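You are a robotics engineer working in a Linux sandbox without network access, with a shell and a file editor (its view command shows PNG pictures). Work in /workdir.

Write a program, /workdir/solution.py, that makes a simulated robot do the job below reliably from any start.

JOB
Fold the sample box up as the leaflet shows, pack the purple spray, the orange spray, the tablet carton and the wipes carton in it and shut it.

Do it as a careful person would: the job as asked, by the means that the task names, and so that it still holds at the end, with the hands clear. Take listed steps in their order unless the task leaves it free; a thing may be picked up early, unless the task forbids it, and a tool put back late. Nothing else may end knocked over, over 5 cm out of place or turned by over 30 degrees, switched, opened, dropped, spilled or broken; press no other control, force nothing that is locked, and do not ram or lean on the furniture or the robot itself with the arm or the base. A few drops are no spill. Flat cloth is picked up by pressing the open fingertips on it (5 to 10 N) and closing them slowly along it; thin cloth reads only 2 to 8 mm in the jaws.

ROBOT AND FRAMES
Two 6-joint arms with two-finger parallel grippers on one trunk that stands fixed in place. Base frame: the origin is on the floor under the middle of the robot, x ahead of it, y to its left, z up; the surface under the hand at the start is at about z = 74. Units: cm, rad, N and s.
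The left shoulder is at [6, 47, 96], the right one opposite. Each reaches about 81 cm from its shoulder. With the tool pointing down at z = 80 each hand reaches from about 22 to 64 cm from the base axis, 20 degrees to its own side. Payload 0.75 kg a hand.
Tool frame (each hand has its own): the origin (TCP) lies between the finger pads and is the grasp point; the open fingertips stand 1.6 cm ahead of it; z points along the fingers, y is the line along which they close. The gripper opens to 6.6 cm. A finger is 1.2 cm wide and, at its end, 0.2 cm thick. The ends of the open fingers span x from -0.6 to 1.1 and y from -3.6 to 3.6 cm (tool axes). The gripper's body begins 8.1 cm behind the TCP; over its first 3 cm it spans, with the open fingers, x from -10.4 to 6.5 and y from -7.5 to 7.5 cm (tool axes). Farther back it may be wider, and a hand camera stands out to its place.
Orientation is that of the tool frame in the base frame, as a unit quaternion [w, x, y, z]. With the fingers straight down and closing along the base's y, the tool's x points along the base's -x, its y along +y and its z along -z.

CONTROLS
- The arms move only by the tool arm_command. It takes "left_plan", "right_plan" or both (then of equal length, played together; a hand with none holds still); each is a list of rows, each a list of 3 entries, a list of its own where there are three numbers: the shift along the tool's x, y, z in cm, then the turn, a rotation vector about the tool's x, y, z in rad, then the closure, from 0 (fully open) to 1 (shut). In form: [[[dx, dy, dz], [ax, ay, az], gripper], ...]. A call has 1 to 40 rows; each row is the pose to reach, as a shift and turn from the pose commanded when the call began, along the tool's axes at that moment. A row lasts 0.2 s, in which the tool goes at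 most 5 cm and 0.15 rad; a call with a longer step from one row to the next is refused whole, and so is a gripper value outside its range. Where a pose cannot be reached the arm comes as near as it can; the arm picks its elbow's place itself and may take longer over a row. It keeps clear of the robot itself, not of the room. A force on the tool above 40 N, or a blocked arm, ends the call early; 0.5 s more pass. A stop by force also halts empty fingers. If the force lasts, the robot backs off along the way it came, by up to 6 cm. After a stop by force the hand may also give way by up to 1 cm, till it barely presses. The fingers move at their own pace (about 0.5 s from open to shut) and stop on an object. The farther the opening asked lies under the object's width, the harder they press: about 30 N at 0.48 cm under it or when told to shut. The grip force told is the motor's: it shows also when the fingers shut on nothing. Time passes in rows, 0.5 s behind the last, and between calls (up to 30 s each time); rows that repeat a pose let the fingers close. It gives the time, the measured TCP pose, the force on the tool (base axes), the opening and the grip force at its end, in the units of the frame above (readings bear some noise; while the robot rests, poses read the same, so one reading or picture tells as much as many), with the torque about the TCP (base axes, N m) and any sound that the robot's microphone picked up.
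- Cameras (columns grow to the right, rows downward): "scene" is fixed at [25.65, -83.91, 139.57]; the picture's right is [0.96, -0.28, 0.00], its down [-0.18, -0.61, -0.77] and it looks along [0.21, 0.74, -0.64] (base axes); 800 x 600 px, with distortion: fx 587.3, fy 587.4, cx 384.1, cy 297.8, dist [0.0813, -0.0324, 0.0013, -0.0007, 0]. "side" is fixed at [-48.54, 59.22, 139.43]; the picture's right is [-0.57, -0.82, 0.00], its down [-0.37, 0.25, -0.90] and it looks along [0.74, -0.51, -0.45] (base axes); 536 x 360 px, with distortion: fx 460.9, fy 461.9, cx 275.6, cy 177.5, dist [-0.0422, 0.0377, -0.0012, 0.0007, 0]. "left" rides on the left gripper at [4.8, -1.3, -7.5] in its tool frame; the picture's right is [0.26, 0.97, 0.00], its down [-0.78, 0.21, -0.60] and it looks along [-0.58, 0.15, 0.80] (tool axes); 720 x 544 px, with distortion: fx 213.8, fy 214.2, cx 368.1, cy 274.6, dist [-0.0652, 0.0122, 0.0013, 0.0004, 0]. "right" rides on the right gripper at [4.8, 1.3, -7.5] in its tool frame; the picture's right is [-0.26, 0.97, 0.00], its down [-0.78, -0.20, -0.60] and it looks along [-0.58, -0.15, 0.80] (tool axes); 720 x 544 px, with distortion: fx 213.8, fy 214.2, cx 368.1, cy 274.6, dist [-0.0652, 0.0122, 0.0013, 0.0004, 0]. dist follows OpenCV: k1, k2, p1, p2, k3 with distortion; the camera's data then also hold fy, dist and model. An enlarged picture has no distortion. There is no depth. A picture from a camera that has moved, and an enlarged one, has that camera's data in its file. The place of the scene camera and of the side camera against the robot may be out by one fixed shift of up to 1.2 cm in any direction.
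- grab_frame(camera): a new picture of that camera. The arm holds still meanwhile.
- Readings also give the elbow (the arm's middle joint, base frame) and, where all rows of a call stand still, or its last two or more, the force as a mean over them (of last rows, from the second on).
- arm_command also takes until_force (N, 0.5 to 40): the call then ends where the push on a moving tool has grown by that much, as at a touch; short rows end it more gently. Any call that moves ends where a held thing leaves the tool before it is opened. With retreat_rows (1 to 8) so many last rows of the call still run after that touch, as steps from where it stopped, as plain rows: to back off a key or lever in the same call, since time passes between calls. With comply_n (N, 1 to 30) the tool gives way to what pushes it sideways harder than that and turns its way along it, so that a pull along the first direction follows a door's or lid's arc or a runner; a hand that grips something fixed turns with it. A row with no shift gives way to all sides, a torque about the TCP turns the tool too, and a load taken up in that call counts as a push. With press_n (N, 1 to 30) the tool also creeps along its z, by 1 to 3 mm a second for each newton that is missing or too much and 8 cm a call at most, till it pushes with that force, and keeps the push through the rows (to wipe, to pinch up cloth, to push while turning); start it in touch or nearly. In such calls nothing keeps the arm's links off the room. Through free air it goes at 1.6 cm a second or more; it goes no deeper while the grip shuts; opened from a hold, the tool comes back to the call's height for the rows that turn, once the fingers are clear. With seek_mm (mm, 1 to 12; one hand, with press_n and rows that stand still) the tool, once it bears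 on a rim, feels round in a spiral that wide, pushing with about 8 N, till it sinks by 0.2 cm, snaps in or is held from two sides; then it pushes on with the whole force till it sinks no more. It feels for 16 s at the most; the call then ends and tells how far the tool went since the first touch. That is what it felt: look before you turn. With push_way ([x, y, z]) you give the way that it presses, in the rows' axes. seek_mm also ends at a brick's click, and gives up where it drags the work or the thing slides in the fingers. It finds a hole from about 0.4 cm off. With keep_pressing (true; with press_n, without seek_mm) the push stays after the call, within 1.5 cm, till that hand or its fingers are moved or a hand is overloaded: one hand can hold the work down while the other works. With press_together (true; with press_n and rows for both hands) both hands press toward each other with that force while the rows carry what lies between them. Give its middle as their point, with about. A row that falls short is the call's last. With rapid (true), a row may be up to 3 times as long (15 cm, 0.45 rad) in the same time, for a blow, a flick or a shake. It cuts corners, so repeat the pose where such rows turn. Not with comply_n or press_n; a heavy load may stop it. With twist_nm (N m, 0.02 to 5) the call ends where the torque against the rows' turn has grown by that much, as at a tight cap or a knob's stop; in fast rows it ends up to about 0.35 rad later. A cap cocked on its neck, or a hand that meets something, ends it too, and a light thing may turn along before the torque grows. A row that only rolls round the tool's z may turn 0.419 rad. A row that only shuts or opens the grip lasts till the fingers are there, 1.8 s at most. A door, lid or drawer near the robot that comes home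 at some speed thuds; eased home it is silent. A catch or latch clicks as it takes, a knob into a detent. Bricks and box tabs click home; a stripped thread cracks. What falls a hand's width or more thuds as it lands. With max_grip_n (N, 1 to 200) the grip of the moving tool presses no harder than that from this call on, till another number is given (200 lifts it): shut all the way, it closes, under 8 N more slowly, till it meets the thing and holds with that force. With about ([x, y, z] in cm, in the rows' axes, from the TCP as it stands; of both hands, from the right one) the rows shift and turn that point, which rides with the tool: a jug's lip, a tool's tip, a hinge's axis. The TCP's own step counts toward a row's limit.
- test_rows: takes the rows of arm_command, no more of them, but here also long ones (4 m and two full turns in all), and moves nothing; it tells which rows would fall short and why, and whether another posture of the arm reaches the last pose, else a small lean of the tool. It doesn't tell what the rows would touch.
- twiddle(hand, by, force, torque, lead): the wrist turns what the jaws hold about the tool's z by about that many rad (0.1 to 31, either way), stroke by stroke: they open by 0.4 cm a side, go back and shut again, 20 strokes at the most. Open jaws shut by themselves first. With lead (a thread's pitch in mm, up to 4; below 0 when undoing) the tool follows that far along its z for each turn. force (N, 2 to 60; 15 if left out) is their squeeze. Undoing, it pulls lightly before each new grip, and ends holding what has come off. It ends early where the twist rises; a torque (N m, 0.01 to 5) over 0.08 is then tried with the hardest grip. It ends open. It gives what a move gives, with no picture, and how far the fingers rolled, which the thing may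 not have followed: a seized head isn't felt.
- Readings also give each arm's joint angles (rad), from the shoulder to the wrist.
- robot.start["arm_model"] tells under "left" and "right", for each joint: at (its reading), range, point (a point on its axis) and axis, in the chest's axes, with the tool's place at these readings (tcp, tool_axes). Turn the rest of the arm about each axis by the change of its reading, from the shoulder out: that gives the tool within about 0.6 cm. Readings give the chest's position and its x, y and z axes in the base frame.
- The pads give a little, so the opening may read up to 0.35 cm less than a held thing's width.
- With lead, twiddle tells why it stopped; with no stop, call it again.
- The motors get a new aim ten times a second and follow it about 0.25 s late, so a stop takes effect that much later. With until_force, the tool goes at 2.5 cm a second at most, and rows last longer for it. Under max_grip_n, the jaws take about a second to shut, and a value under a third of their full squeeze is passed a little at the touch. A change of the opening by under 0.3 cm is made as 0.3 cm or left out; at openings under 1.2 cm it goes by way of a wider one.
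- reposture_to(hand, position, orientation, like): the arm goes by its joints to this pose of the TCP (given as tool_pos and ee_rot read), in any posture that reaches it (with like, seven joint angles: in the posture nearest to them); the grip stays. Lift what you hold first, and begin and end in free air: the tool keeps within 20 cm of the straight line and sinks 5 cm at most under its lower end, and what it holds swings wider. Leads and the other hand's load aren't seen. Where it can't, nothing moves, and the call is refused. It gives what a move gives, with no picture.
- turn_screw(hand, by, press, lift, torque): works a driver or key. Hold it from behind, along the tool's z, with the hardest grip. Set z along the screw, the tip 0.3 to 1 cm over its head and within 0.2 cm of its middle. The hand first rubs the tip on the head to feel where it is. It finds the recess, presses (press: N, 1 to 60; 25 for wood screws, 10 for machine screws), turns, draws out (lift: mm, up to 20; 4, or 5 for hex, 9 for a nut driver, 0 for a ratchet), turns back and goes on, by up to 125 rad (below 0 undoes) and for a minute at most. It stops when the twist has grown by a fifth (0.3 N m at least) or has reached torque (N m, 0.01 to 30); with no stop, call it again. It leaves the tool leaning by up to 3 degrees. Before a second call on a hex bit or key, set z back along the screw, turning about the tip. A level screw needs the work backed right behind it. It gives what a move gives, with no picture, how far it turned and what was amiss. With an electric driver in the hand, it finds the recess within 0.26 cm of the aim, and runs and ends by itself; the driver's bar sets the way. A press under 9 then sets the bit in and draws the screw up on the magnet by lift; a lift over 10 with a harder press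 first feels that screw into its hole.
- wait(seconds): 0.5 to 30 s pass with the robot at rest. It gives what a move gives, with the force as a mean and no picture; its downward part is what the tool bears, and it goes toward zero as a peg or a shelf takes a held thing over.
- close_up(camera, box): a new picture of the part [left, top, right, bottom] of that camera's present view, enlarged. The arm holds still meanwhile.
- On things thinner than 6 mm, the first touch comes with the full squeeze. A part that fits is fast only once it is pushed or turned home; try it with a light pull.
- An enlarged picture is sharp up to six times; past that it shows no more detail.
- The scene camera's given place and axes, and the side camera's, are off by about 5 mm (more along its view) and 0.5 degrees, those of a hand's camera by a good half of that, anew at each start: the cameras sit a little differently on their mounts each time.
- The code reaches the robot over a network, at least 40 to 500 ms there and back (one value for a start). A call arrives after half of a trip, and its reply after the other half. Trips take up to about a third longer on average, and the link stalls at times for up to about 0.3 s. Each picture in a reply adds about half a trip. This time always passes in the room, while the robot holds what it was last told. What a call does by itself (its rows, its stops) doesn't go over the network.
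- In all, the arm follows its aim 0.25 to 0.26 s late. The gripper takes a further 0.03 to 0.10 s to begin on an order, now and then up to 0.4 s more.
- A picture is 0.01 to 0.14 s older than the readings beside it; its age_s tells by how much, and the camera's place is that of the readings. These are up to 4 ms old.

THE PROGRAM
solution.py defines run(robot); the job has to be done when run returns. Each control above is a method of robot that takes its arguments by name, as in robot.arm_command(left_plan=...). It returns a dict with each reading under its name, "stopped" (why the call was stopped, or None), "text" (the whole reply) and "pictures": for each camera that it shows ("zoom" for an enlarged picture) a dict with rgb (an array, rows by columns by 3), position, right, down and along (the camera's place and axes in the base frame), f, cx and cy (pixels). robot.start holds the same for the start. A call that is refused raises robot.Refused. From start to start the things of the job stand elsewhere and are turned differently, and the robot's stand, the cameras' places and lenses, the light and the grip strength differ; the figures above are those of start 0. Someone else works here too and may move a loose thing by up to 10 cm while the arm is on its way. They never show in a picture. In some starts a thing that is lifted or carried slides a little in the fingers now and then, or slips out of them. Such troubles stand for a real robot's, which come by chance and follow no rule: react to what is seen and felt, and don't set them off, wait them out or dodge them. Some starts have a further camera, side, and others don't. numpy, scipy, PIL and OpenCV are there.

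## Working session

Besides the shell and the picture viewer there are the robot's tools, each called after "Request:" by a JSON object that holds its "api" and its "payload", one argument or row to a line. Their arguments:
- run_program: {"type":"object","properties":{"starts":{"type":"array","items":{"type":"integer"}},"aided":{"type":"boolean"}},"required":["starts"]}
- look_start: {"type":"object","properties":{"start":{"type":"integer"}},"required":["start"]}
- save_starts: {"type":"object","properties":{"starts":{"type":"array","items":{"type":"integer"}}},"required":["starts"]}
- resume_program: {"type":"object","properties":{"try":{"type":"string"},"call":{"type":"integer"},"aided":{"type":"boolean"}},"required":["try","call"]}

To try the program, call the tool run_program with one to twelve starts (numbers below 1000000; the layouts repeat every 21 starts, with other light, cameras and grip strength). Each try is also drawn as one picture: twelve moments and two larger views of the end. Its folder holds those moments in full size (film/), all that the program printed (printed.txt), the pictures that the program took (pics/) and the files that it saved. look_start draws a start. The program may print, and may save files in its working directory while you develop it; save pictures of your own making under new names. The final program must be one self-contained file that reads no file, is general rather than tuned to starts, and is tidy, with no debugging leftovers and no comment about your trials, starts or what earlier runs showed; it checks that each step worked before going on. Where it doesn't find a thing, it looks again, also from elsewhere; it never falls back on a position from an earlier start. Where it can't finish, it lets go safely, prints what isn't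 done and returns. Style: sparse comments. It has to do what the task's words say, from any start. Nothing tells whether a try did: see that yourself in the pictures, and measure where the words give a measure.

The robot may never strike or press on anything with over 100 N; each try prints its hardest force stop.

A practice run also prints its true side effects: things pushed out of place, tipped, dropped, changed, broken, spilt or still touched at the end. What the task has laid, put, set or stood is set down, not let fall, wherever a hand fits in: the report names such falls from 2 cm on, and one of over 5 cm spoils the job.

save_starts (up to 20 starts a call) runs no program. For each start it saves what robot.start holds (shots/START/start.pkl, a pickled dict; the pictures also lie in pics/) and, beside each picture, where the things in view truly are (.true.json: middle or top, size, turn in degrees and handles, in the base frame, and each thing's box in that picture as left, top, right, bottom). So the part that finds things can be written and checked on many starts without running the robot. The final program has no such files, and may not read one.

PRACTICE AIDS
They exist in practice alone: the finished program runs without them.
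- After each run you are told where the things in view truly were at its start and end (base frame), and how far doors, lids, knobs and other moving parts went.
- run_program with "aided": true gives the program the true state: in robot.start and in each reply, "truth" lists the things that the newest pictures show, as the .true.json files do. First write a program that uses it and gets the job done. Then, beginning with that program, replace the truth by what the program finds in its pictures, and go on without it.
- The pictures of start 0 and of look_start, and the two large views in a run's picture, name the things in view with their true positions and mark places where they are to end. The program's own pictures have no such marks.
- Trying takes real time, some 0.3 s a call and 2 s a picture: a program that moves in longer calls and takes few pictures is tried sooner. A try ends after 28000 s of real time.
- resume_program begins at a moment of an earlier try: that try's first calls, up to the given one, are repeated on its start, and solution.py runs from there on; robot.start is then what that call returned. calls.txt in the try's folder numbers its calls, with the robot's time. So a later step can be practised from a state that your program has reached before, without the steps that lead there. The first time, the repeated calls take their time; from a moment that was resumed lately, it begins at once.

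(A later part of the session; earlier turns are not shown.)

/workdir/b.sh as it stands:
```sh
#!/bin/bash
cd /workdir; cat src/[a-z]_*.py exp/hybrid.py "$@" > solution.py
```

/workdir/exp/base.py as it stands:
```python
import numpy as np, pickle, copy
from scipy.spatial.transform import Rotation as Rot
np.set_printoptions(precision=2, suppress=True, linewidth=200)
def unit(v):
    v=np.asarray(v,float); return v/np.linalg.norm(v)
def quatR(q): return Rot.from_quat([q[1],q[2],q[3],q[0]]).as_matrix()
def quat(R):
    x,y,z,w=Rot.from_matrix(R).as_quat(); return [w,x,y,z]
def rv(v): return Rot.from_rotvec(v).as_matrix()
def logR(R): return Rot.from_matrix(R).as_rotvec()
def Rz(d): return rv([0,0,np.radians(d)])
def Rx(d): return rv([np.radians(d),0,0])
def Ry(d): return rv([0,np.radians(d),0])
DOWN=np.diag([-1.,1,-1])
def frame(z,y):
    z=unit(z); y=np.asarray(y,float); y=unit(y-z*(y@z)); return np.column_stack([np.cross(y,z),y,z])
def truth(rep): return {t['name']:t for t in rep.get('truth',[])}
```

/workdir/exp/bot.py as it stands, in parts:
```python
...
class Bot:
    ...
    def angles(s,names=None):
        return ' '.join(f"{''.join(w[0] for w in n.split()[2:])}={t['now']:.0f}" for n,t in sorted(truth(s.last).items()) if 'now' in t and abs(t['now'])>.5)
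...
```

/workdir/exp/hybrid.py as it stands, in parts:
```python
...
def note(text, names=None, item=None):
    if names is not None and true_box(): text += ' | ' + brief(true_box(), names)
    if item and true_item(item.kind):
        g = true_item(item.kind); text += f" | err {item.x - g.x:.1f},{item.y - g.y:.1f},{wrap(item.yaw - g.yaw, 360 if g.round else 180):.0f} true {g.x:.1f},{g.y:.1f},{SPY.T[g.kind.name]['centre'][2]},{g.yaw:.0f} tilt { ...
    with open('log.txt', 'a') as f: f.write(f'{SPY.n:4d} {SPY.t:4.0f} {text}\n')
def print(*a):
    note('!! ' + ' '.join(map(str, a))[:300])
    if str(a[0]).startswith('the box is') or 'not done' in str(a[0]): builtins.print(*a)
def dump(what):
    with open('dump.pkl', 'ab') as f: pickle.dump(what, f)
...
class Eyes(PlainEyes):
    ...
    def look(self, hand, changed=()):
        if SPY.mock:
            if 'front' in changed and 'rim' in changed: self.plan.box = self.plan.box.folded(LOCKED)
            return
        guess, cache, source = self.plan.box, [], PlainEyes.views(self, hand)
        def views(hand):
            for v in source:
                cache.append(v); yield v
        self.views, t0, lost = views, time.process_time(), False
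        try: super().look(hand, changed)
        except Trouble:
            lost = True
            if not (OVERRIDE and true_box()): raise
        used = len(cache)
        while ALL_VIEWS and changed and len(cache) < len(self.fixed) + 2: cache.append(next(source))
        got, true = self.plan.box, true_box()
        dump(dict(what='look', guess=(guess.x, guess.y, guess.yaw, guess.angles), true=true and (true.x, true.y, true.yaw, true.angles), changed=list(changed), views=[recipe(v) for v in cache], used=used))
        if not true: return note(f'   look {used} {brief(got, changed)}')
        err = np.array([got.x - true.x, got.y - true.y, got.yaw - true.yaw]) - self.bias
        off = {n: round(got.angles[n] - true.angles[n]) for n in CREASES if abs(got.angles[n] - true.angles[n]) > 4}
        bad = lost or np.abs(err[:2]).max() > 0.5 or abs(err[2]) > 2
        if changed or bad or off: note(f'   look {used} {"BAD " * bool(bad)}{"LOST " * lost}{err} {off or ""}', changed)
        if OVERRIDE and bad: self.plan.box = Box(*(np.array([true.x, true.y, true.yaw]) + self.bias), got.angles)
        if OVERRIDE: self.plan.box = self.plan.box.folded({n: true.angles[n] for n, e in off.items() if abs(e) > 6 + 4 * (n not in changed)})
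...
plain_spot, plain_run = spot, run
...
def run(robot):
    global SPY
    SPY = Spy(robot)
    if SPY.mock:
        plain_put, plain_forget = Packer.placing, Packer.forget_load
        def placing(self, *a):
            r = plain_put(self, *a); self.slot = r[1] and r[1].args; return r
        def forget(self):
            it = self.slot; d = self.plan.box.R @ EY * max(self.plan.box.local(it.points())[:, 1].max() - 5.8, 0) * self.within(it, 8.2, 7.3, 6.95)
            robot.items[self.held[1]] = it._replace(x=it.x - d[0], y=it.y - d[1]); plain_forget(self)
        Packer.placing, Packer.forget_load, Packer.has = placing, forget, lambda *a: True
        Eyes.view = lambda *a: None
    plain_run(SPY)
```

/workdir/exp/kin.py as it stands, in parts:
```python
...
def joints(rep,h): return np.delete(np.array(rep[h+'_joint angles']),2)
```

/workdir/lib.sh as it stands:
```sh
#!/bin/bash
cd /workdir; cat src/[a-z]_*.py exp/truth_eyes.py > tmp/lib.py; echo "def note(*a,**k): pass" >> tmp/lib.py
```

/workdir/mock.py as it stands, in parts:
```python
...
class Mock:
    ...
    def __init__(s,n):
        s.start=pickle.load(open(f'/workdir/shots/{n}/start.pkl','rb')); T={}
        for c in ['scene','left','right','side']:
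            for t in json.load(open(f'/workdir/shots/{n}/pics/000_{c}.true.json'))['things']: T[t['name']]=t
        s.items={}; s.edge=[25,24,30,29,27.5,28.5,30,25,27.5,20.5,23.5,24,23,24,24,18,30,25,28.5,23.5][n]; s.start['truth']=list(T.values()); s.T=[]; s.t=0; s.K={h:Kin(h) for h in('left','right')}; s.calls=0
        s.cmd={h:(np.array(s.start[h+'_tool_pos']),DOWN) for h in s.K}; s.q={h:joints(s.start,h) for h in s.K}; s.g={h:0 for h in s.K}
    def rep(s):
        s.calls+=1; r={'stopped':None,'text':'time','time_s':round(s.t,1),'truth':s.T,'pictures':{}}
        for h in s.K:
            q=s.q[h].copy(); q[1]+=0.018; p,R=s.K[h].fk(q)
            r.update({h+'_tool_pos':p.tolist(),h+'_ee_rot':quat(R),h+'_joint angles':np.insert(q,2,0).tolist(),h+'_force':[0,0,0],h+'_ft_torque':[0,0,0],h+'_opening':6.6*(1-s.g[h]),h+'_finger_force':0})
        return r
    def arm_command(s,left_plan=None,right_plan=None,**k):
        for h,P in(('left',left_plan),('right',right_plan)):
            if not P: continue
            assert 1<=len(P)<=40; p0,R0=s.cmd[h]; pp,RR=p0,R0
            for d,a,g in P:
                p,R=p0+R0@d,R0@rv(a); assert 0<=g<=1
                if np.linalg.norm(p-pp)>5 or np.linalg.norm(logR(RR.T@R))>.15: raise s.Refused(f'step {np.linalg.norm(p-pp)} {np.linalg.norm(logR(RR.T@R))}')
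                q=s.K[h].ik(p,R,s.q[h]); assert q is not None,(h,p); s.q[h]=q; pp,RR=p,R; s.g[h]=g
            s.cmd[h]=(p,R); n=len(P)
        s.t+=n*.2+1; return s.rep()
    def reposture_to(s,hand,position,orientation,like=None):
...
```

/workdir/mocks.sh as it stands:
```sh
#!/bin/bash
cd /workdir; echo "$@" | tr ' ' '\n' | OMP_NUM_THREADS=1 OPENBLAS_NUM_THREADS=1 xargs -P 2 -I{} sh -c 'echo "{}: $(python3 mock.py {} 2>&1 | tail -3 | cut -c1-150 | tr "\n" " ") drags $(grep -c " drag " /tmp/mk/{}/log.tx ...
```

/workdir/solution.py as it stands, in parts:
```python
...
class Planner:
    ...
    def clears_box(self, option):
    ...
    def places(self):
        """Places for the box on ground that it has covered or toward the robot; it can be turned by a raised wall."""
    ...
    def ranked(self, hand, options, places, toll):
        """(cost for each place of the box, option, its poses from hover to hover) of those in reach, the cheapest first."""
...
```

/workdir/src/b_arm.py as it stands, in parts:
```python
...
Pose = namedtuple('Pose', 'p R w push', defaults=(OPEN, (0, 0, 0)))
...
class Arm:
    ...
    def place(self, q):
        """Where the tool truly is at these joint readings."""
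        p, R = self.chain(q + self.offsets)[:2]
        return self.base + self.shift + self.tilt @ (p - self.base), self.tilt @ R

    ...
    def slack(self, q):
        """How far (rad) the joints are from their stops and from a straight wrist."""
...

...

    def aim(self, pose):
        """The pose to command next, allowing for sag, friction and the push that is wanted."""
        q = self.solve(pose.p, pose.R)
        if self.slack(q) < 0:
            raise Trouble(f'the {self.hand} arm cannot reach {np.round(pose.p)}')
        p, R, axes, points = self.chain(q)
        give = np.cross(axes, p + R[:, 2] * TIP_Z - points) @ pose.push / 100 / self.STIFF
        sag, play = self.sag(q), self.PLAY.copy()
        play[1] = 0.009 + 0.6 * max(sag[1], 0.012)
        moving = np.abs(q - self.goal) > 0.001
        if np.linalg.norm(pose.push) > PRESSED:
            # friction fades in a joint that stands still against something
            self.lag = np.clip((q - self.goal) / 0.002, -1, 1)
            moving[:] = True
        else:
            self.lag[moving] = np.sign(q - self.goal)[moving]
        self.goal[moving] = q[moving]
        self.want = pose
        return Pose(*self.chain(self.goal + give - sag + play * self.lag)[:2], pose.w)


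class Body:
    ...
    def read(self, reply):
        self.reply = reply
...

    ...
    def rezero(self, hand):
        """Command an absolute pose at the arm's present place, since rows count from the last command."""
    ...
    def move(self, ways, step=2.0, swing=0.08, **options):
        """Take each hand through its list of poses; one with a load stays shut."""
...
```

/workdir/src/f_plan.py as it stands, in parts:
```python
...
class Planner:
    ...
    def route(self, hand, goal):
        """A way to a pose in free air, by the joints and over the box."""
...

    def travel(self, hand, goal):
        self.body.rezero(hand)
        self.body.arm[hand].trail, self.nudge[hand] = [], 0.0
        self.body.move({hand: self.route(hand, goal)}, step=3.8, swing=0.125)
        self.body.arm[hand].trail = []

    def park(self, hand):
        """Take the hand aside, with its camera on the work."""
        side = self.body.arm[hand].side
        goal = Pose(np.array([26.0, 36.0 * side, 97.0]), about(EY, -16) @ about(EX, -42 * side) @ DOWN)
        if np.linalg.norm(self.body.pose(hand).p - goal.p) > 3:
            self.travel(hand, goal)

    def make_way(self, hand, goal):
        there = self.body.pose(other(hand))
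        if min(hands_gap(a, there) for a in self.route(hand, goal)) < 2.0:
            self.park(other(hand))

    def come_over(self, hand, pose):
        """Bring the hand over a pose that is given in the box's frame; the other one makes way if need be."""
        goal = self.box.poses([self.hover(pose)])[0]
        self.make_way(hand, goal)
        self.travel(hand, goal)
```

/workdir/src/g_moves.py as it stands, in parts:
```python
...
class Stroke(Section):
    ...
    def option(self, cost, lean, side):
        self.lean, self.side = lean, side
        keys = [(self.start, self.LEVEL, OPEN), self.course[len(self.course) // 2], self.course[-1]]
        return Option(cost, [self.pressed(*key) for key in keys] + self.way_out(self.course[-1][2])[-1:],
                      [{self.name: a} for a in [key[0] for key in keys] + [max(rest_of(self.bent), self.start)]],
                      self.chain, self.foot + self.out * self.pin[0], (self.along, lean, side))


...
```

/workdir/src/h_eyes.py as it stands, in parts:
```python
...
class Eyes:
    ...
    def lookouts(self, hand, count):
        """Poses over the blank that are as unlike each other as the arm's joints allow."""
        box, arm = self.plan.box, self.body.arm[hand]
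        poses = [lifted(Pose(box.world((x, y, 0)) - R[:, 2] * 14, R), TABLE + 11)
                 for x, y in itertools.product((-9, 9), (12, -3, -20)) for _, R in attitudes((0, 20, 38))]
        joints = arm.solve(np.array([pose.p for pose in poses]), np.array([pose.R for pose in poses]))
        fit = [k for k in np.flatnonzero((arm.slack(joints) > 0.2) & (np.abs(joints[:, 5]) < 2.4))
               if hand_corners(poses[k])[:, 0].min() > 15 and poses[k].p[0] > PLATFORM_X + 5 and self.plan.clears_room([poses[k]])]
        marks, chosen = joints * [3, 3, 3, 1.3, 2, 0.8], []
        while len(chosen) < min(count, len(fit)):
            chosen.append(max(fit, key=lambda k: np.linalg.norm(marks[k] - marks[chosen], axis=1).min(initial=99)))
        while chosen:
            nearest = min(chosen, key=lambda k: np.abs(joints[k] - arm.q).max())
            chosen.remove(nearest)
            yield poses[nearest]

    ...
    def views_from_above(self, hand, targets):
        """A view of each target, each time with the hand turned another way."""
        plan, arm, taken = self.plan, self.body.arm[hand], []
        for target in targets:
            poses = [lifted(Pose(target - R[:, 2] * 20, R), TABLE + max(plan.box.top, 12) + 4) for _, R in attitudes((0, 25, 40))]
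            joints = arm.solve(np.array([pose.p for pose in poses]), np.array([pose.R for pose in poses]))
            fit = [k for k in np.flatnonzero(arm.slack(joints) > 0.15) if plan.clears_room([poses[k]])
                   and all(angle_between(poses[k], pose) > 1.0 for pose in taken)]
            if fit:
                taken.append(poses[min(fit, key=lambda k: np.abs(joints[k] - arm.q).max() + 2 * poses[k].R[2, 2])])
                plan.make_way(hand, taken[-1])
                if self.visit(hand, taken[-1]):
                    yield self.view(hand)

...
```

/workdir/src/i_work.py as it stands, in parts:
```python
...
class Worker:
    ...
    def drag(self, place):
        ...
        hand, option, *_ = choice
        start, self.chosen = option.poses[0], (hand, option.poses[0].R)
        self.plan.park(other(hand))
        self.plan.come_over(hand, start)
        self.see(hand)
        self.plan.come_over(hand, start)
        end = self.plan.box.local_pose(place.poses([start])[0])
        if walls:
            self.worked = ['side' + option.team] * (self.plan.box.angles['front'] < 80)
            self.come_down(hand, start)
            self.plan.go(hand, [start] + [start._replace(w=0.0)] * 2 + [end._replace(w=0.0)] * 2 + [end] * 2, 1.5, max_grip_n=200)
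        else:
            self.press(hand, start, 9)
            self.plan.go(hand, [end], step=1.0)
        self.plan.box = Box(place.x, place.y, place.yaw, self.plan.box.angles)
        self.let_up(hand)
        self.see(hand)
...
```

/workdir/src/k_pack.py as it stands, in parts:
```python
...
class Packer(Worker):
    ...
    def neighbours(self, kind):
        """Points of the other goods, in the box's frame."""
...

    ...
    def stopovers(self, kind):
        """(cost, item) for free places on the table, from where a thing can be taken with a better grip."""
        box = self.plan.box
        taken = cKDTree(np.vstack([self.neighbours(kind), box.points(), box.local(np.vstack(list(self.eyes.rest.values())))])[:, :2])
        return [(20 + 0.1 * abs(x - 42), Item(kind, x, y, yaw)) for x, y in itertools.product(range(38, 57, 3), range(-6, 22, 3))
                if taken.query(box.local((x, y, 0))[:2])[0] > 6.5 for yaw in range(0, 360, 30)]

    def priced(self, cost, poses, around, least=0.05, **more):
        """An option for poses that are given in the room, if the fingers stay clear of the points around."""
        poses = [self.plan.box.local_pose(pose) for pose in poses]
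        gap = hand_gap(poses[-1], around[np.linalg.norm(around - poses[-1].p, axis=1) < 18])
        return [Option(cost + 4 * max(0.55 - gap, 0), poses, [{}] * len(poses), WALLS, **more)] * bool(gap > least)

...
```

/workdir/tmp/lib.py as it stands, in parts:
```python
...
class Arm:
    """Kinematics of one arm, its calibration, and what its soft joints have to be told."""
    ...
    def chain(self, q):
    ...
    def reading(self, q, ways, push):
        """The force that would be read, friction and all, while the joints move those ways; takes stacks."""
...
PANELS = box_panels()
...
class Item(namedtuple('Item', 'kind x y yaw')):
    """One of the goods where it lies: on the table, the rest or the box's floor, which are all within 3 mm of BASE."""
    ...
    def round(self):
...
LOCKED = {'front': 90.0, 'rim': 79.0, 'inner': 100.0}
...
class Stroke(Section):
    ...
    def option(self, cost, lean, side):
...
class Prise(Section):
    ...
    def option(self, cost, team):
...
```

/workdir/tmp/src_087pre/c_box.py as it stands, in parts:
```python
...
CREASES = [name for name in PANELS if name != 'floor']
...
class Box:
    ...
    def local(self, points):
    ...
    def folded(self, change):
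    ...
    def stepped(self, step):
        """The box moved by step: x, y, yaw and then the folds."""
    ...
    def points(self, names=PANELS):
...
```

```bash
cd /workdir && ./lib.sh && cat > tmp/dbg4.py <<'EOF'
from tmp.lib import *
import pickle,sys
np.set_printoptions(precision=2,suppress=True,linewidth=160)
def load(d):
    out=[]
    with open(d+'/dump.pkl','rb') as f:
        while True:
            try: out.append(pickle.load(f))
            except EOFError: return out
for n in (9,0,3,13,16):
    S=[e for e in load(f'runs/087_start{n}') if e['what']=='survey'][0]
    r=[]
    for hand,q,R,t,w in S['sightings']:
        a=Arm(hand)
        pk=max(a.reading(q,np.array(w+(0,0,0)),0) for w in itertools.product((1,-1),repeat=3))
        r.append(f'{pk:.0f}')
        if pk>36: print(n,hand,q,a.chain(q)[0],round(pk))
    print(n,' '.join(r))
EOF
PYTHONPATH=$PYTHONPATH:. python3 tmp/dbg4.py; ls runs/087_start3/pics | head -30 | tr '\n' ' '
```

```text
9 left [ 0.86  0.95  0.78  0.67  1.43 -2.4 ] [34.58 -4.61 87.79] 40
9 left [1.19 1.   0.69 0.31 0.87 0.27] [ 27.59 -19.07  87.8 ] 47
9 left [0.85 0.95 0.78 0.67 1.43 2.3 ] [34.77 -4.55 87.75] 40
9 right [ 1.    0.99  0.64 -0.26  1.35 -2.06] [43.52  2.08 86.56] 53
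9 right [1.11 0.85 0.84 0.04 1.47 1.14] [30.26  3.4  87.62] 37
9 18 18 28 18 16 20 40 21 17 34 47 22 20 16 40 17 17 18 29 53 17 17 30 37 16
0 left [0.95 0.92 0.7  0.   1.52 0.86] [39.24  0.12 87.65] 46
0 left [ 1.2   0.91  0.81 -0.15  1.11 -2.  ] [ 31.4  -11.04  86.81] 39
0 left [ 0.59  0.96  0.82  0.65  1.52 -1.95] [45.04  6.27 86.43] 38
0 left [0.59 0.96 0.78 0.65 1.56 2.01] [45.16  6.21 87.57] 41
0 right [0.96 0.83 0.85 0.01 1.46 0.84] [37.97 -1.07 88.31] 36
0 21 18 22 18 21 46 21 24 22 39 38 17 24 41 17 19 18 33 33 18 36 19 16 17 18 33
3 left [ 1.12  1.02  0.64 -0.64  1.19 -0.32] [44.36 -6.32 88.42] 53
3 left [0.88 0.98 0.64 0.34 1.46 0.85] [38.7  -3.18 87.68] 53
3 right [ 0.3   1.    0.6  -0.18  1.83 -1.29] [ 57.39 -34.76  87.35] 58
3 20 21 18 23 30 53 53 34 21 33 18 33 35 18 16 22 17 16 34 16 58 21 24 16 20
13 left [0.48 1.04 0.69 0.66 1.2  1.89] [56.95  7.41 85.99] 48
13 left [ 1.26  0.92  0.78 -0.32  1.39 -1.01] [29.81 -6.58 86.65] 40
13 left [ 0.48  1.02  0.65  0.65  1.23 -2.01] [57.07  7.36 87.74] 51
13 right [ 1.1   1.01  0.58 -0.23  1.86 -2.18] [33.81 -2.27 87.5 ] 60
13 18 18 29 18 18 26 29 18 22 48 17 40 51 26 17 23 20 18 17 17 28 16 18 16 23 60
16 right [0.98 0.65 0.83 0.   1.68 0.98] [35.19 -3.32 99.07] 38
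16 left [ 1.06  0.87  0.82 -0.06  1.73 -2.02] [32.14  3.32 87.8 ] 38
16 left [ 1.06  0.87  0.83 -0.06  1.73  1.9 ] [32.1   3.35 87.73] 37
16 right [ 1.12  1.01  0.59 -0.19  1.85  1.87] [32.01 -1.3  87.15] 59
16 right [ 1.13  1.01  0.59 -0.19  1.86 -2.06] [31.72 -1.36 87.43] 59
16 18 18 38 18 16 29 30 16 20 38 19 20 37 29 16 26 24 59 18 17 16 20 16 59 20 17
000_left.json 000_left.png 000_right.json 000_right.png 000_scene.json 000_scene.png 000_side.json 000_side.png 001_left.json 001_left.png 006_left.json 006_left.png 007_right.json 007_right.png 012_right.json 012_right.png 017_left.json 017_left.png 021_left.json 021_left.png 026_left.json 026_left.png 031_left.json 031_left.png 036_left.json 036_left.png 040_left.json 040_left.png 045_left.json 045_left.png 
```

```bash
cd /workdir && cat > tmp/d.py <<'EOF'
from tmp.lib import *
import pickle,sys,json,os,glob
from PIL import Image
np.set_printoptions(precision=2,suppress=True,linewidth=160)
def load(d):
    out=[]
    with open(d+'/dump.pkl','rb') as f:
        while True:
            try: out.append(pickle.load(f))
            except EOFError: return out
def picture(path):
    p=json.load(open(path.replace('.png','.json'))); p['rgb']=np.array(Image.open(path).convert('RGB')); return p
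EOF
cat runs/087_start3/pics/006_left.json | head -c 900; echo; ls runs/087_start3/pics | grep png | tr '\n' ' ' | head -c 1500; grep -n -E 'grab|close' runs/087_start3/calls.txt | head -8; python3 - <<'EOF'
from PIL import Image
import glob
d='/workdir/runs/087_start3/pics/'
fs=[d+'000_scene.png',d+'000_side.png',d+'000_left.png',d+'000_right.png']
im=Image.new('RGB',(1200,900))
for k,f in enumerate(fs): im.paste(Image.open(f).resize((600,450)),(600*(k%2),450*(k//2)))
im.save('/workdir/tmp/m.png')
EOF
```

```text
{"position": [20.01, 39.97, 102.23], "right": [-0.0537, 0.7208, -0.691], "down": [0.6405, 0.5559, 0.5299], "along": [0.7661, -0.4141, -0.4915], "f": 213.8, "cx": 368.1, "cy": 274.6, "fy": 214.2, "dist": [-0.0652, 0.0122, 0.0013, 0.0004, 0], "model": "radial", "age_s": 0.034}
000_left.png 000_right.png 000_scene.png 000_side.png 001_left.png 006_left.png 007_right.png 012_right.png 017_left.png 021_left.png 026_left.png 031_left.png 036_left.png 040_left.png 045_left.png 050_left.png 057_left.png 062_left.png 067_left.png 075_right.png 080_right.png 085_right.png 089_right.png 094_right.png 099_right.png 106_right.png 111_right.png 115_right.png 120_right.png 125_right.png 129_zoom.png 130_zoom.png 131_scene.png 132_left.png 136_right.png 152_right.png 156_right.png 174_right.png 175_zoom.png 176_zoom.png 177_zoom.png 178_scene.png 179_left.png 186_right.png 187_zoom.png 204_right.png 205_zoom.png 206_zoom.png 207_zoom.png 208_scene.png 209_left.png 213_right.png 230_right.png 231_zoom.png 232_zoom.png 233_zoom.png 235_scene.png 236_left.png 240_right.png 257_right.png 258_zoom.png 259_zoom.png 260_zoom.png 261_scene.png 262_left.png 266_right.png 267_zoom.png 289_right.png 290_zoom.png 291_zoom.png 292_zoom.png 293_scene.png 294_left.png 298_right.png 299_zoom.png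 316_right.png 317_zoom.png 318_zoom.png 319_zoom.png 320_scene.png 321_left.png 325_right.png 326_zoom.png 343_right.png 344_zoom.png 345_zoom.png 346_zoom.png 347_scene.png 348_left.png 354_right.png 355_zoom.png 1:1 0.6 s grab_frame
5:5 5.8 s grab_frame
6:6 6.2 s grab_frame
10:10 11.4 s grab_frame
14:14 16.8 s grab_frame
18:18 20.4 s grab_frame
22:22 24.1 s grab_frame
26:26 30.1 s grab_frame
```

View /workdir/tmp/m.png

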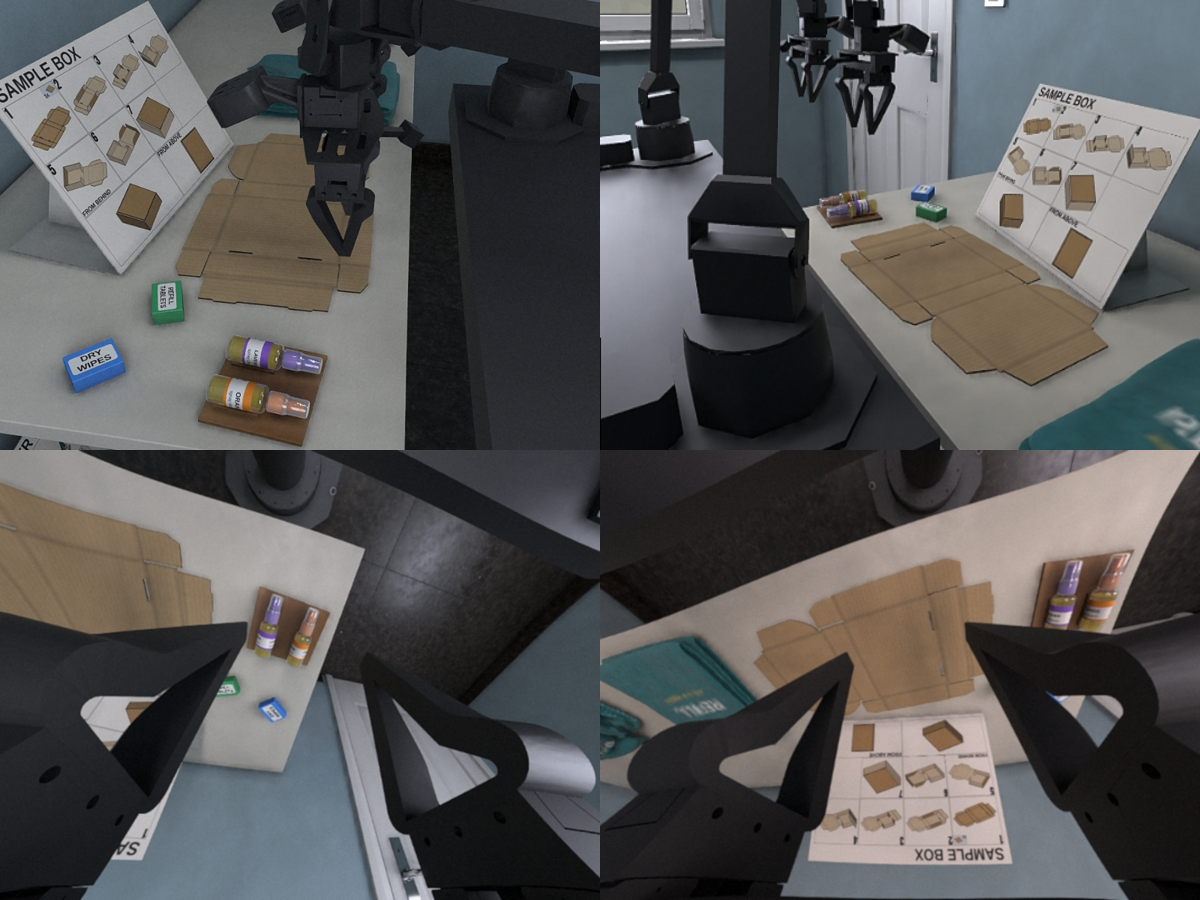

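```bash
cd /workdir && python3 - <<'EOF'
p='src/i_work.py'; s=open(p).read()
s=s.replace("self.worked = ['side' + option.team] * (self.plan.box.angles['front'] < 80)","self.worked = ['side' + option.team] if self.plan.box.angles['front'] < 80 else []")
open(p,'w').write(s)
p='src/b_arm.py'; s=open(p).read()
s=s.replace('''    def aim(self, pose):''','''    def at_ease(self, q):
        """Whether the arm is far from its stops, and bent enough that its friction won't stop it; takes stacks."""
        return (self.slack(q) > 0.18) & (self.reading(q, np.array([1, 1, -1, 0, 0, 0]), 0) < 35)

    def aim(self, pose):''')
open(p,'w').write(s)
p='src/h_eyes.py'; s=open(p).read()
s=s.replace("np.flatnonzero((arm.slack(joints) > 0.2) & (np.abs(joints[:, 5]) < 2.4))","np.flatnonzero(arm.at_ease(joints) & (np.abs(joints[:, 5]) < 2.4))")
s=s.replace("np.flatnonzero(arm.slack(joints) > 0.15)","np.flatnonzero(arm.at_ease(joints))")
open(p,'w').write(s)
p='src/f_plan.py'; s=open(p).read()
old=s[s.index("    def travel(self"):s.index("    def park(")]
s=s.replace(old,'''    def travel(self, hand, goal):
        arm, self.nudge[hand] = self.body.arm[hand], 0.0
        for tries_left in (2, 1, 0):
            self.body.rezero(hand)
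            try:
                return self.body.move({hand: self.route(hand, goal)}, step=3.8, swing=0.125)
            except Stopped as why:
                if not tries_left or 'passed its limit' not in str(why):
                    raise
                print(why) #DEBUG
                self.draw_in(hand)
            finally:
                arm.trail = []

    def draw_in(self, hand):
        """Raise the arm and bend it, one joint at a time, since their friction adds up in a stretched arm."""
        arm = self.body.arm[hand]
        for change in np.diag([0, -0.22, 0.26, 0, 0, 0])[1:3]:
            self.body.rezero(hand)
            self.body.move({hand: [Pose(*arm.place(arm.q + change * f), arm.want.w) for f in (0.25, 0.5, 0.75, 1)]}, 3.8)

''')
open(p,'w').write(s)
p='src/k_pack.py'; s=open(p).read()
old=s[s.index("        box = self.plan.box\n        taken = cKD"):s.index("    def priced(")]
s=s.replace(old,'''        box, rest = self.plan.box, np.vstack(list(self.eyes.rest.values()))
        taken = cKDTree(np.vstack([self.neighbours(kind), box.points(), box.local(rest)])[:, :2])
        return [(20 + 0.1 * abs(x - 42), Item(kind, x, y, yaw))
                for x, y in itertools.product(range(38, 57, 3), np.arange(-6, rest[:, 1].max(initial=15) - 3, 3))
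                if taken.query(box.local((x, y, 0))[:2])[0] > 6.5 for yaw in range(0, 360, 30)]

''')
open(p,'w').write(s)
p='exp/hybrid.py'; s=open(p).read()
s=s.replace('''self.plan.box = self.plan.box.folded(LOCKED)
            return''','''self.plan.box = self.plan.box.folded(LOCKED)
            self.plan.box = self.plan.box.stepped(np.random.randn(17) * np.repeat([0.1, 0.3], [3, 14]) * SPY.robot.noise)
            return''')
s=s.replace('''    plain_run(SPY)''','''    try: plain_run(SPY)
    except Exception:
        import traceback
        note('CRASH ' + traceback.format_exc()); builtins.print('CRASH', traceback.format_exc().splitlines()[-1])''')
open(p,'w').write(s)
p='mock.py'; s=open(p).read()
s=s.replace("s.items={};","s.items={}; s.chaos=float(os.environ.get('CHAOS',0)); s.noise=1; np.random.seed(n+int(os.environ.get('SEED',0)));")
s=s.replace('''        for h,P in(('left',left_plan),('right',right_plan)):
            if not P: continue
''','''        stop=np.random.rand()<s.chaos; cut=np.random.rand()
        for h,P in(('left',left_plan),('right',right_plan)):
            if not P: continue
            if stop: P=P[:int(len(P)*cut)+1]
''')
s=s.replace("s.t+=n*.2+1; return s.rep()","s.t+=n*.2+1; r=s.rep()\n        if stop: r['stopped']='stopped: the force on the tool passed its limit at 40 N'\n        return r")
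s=s.replace("s.edge=[25,24,30,29,","s.edge=[25,24,30,23.5,")
open(p,'w').write(s)
EOF
python3 -c "
import re
s=open('/workdir/src/c_box.py').read()
"; ./b.sh; ./lib.sh; PYTHONPATH=$PYTHONPATH:. python3 -c "
from tmp.lib import *; print(len(CREASES))"; time CHAOS=0.03 ./mocks.sh 9 0 3 13 16 19 5 6; grep -h -A30 CRASH /tmp/mk/{9,0,3,13,16,19,5,6}/log.txt | grep -B4 -E '^[A-Z][a-zA-Z]*Error' | cut -c1-160
```

```text
14
0: the box cannot be put where its lid can be shut; not done: folding it, packing it, shutting it mock ok 1742.0000000000007 742  drags 9 puts 1 !! 25
9: the wipes carton is not packed; not done: packing it, shutting it mock ok 1814.399999999999 769  drags 8 puts 10 !! 21
3: the wing+ does not stay up; not done: folding it, packing it, shutting it mock ok 1063.9999999999995 449  drags 6 puts 0 !! 20
13: the box is folded, packed and shut mock ok 1830.399999999999 768  drags 10 puts 4 !! 23
16: the box is folded, packed and shut mock ok 1788.6000000000004 723  drags 10 puts 4 !! 22
19: the box is folded, packed and shut mock ok 1558.6 624  drags 8 puts 4 !! 8
5: the box is folded, packed and shut mock ok 1692.3999999999999 690  drags 8 puts 5 !! 17
6: the box is folded, packed and shut mock ok 1802.7999999999984 730  drags 14 puts 6 !! 15
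real	2m23.274s
user	4m17.505s
sys	0m0.685s
```

```bash
cd /tmp/mk; for n in 0 9 3; do echo "== $n"; grep -v -E 'miss|  op|down|gripped|between' $n/log.txt | sed 's/|.*//; s/stopped: the force on the tool passed its limit at 40 N/STOP/' | cut -c10-120 | tail -16; done
```

```text
== 0
 stroke right flap (0, 0, -1) plan 50 peak 31
  drag right to (30.8,-12.0,36) 
 stroke right flap (0, -12, -1) plan 85 peak 28
 stroke right flap (0, -12, -1) plan 113 peak 25
 lift right ('-', 1, 78, 24)
   top op 0.0 
 lift right ('-', 1, 78, 24)
   top op 0.0 
 lift right ('-', 1, 78, 24)
   top op 0.0 
 lift right ('-', 1, 78, 24)
   top op 0.0 
 !! no hand can get there
 !! no hand can get there
 !! no hand can get there
 !! the box cannot be put where its lid can be shut; not done: folding it, packing it, shutting it
== 9
   check wipes carton False [16.34  9.07  0.3 ] 18 
 pick left wipes carton (Grip(spin=180, lean=0, along=0, width=4.5), 0) 
 put [16.38  9.01  0.3 ] -12 cost 20.1 op 0.0 
   check wipes carton False [16.38  9.01  0.3 ] -12 
 pick left wipes carton (Grip(spin=180, lean=0, along=0, width=4.5), 0) 
 put [16.42  8.97  0.3 ] -12 cost 20.1 op 0.0 
   check wipes carton False [16.42  8.97  0.3 ] -12 
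 pick left wipes carton (Grip(spin=180, lean=0, along=0, width=4.5), 0) 
 put [16.55  8.99  0.3 ] -12 cost 20.1 op 0.0 
   check wipes carton False [16.55  8.99  0.3 ] -12 
 pick left wipes carton (Grip(spin=180, lean=0, along=0, width=4.5), 0) 
 put [16.82  8.98  0.3 ] -12 cost 20.1 op 0.0 
   check wipes carton False [16.82  8.98  0.3 ] -12 
 pick left wipes carton (Grip(spin=180, lean=0, along=0, width=4.5), 0) 
 !! the wipes carton is not packed; not done: packing it, shutting it
 put [16.73  8.94  0.3 ] -12 cost 20.1 op 0.0 
== 3
   seat op 0.2999999999999997 clicks 0 
   seat op 0.2999999999999997 clicks 0 
 !! STOP, of 8 rows
 stroke right wing+ (-2, -12, -1) plan 53 peak 26
 !! no hand can get there
 !! no hand can get there
 !! no hand can get there
 !! no hand can get there
 !! no hand can get there
 !! no hand can get there
 !! no hand can get there
 !! no hand can get there
 !! no hand can get there
 !! no hand can get there
 !! no hand can get there
 !! the wing+ does not stay up; not done: folding it, packing it, shutting it
```

```bash
cd /workdir && cat > tmp/dbg1.py <<'EOF'
import sys, runpy, os
n=int(sys.argv[1])
exec(open('/workdir/mock.py').read().split("if __name__")[0])
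os.chdir(f'/tmp/mk/{n}')
G=runpy.run_path('/workdir/solution.py')['run'].__globals__
P=G['Planner']; old=P.choose
def dbg(plan,options,hands=G['HANDS'],holds=None,may_shift=True):
    try: return old(plan,options,hands,holds,may_shift)
    except G['Trouble']:
        print(G['brief'](plan.box), plan.table_edge, plan.platform, plan.caution, may_shift, len(plan.barred))
        pl=[plan.box]+plan.places(); print(len(pl), 'places', min(b.x for b in pl), max(b.x for b in pl), min(b.y for b in pl), max(b.y for b in pl))
        for h in hands:
            for what,hh in ((options,h),(holds or [],G['other'](h))):
                a=plan.ranked(hh,what,pl,0); print(hh,len(what),len(a),sum(plan.clears_box(o) for _,o,_ in a))
                for c,o,p in a[:3]: k=c.argmin(); print('  ',round(c.min(),1), G['brief'](pl[k],[]), plan.clears_box(o), np.isfinite(c).sum())
        import pickle; pickle.dump((plan.box.x,plan.box.y,plan.box.yaw,plan.box.angles),open('/workdir/tmp/box.pkl','wb'))
        raise SystemExit
P.choose=dbg
G['run'](Mock(n))
EOF
CHAOS=0.03 python3 tmp/dbg1.py 3 & CHAOS=0.03 python3 tmp/dbg1.py 0; wait
```

```text
(29.5,-9.0,24) front=90 rim=78 inner=101 back=2 lid=1 side+=91 side-=91 fore ear+=93 fore ear-=96 rear ear+=95 rear ear-=98 wing+=23 23.5 18.5 2.8 True 0
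132 places 29.533287663825554 41.533287663825554 -18.026061547006517 -3.026061547006517
left 54 0 0
right 0 0 0
right 54 27 0
   0.3 (37.5,-3.0,0)  False 88
   0.4 (39.5,-6.0,0)  False 83
   0.5 (29.5,-18.0,36)  False 15
left 0 0 0
(31.4,-12.2,36) front=89 rim=79 inner=99 back=24 lid=-8 flap=60 side+=94 side-=92 fore ear+=101 fore ear-=94 rear ear+=96 rear ear-=100 wing+=88 wing-=85 25 18.5 4.0 True 0
187 places 31.397211247250485 43.39721124725048 -24.178630043119192 -0.17863004311919362
right 28 28 0
   0.0 (31.4,-24.2,12)  False 80
   0.0 (31.4,-24.2,0)  False 169
   0.2 (31.4,-24.2,12)  False 107
left 28 14 14
   0.1 (33.4,-0.2,0)  True 19
   0.4 (31.4,-0.2,0)  True 21
   1.0 (35.4,-0.2,0)  True 22
```

```bash
cd /workdir && python3 - <<'EOF'
p='src/g_moves.py'; s=open(p).read()
s=s.replace("self.chain, self.foot + self.out * self.pin[0], (self.along, lean, side))","[self.name, PANELS[self.name].parent], self.foot + self.out * self.pin[0], (self.along, lean, side))")
open(p,'w').write(s)
EOF
./b.sh; ./mocks.sh 9 3
```

```text
9: the box is folded, packed and shut mock ok 1326.7999999999986 527  drags 5 puts 4 !! 1
3: the box is folded, packed and shut mock ok 1468.1999999999996 582  drags 9 puts 4 !! 1
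```

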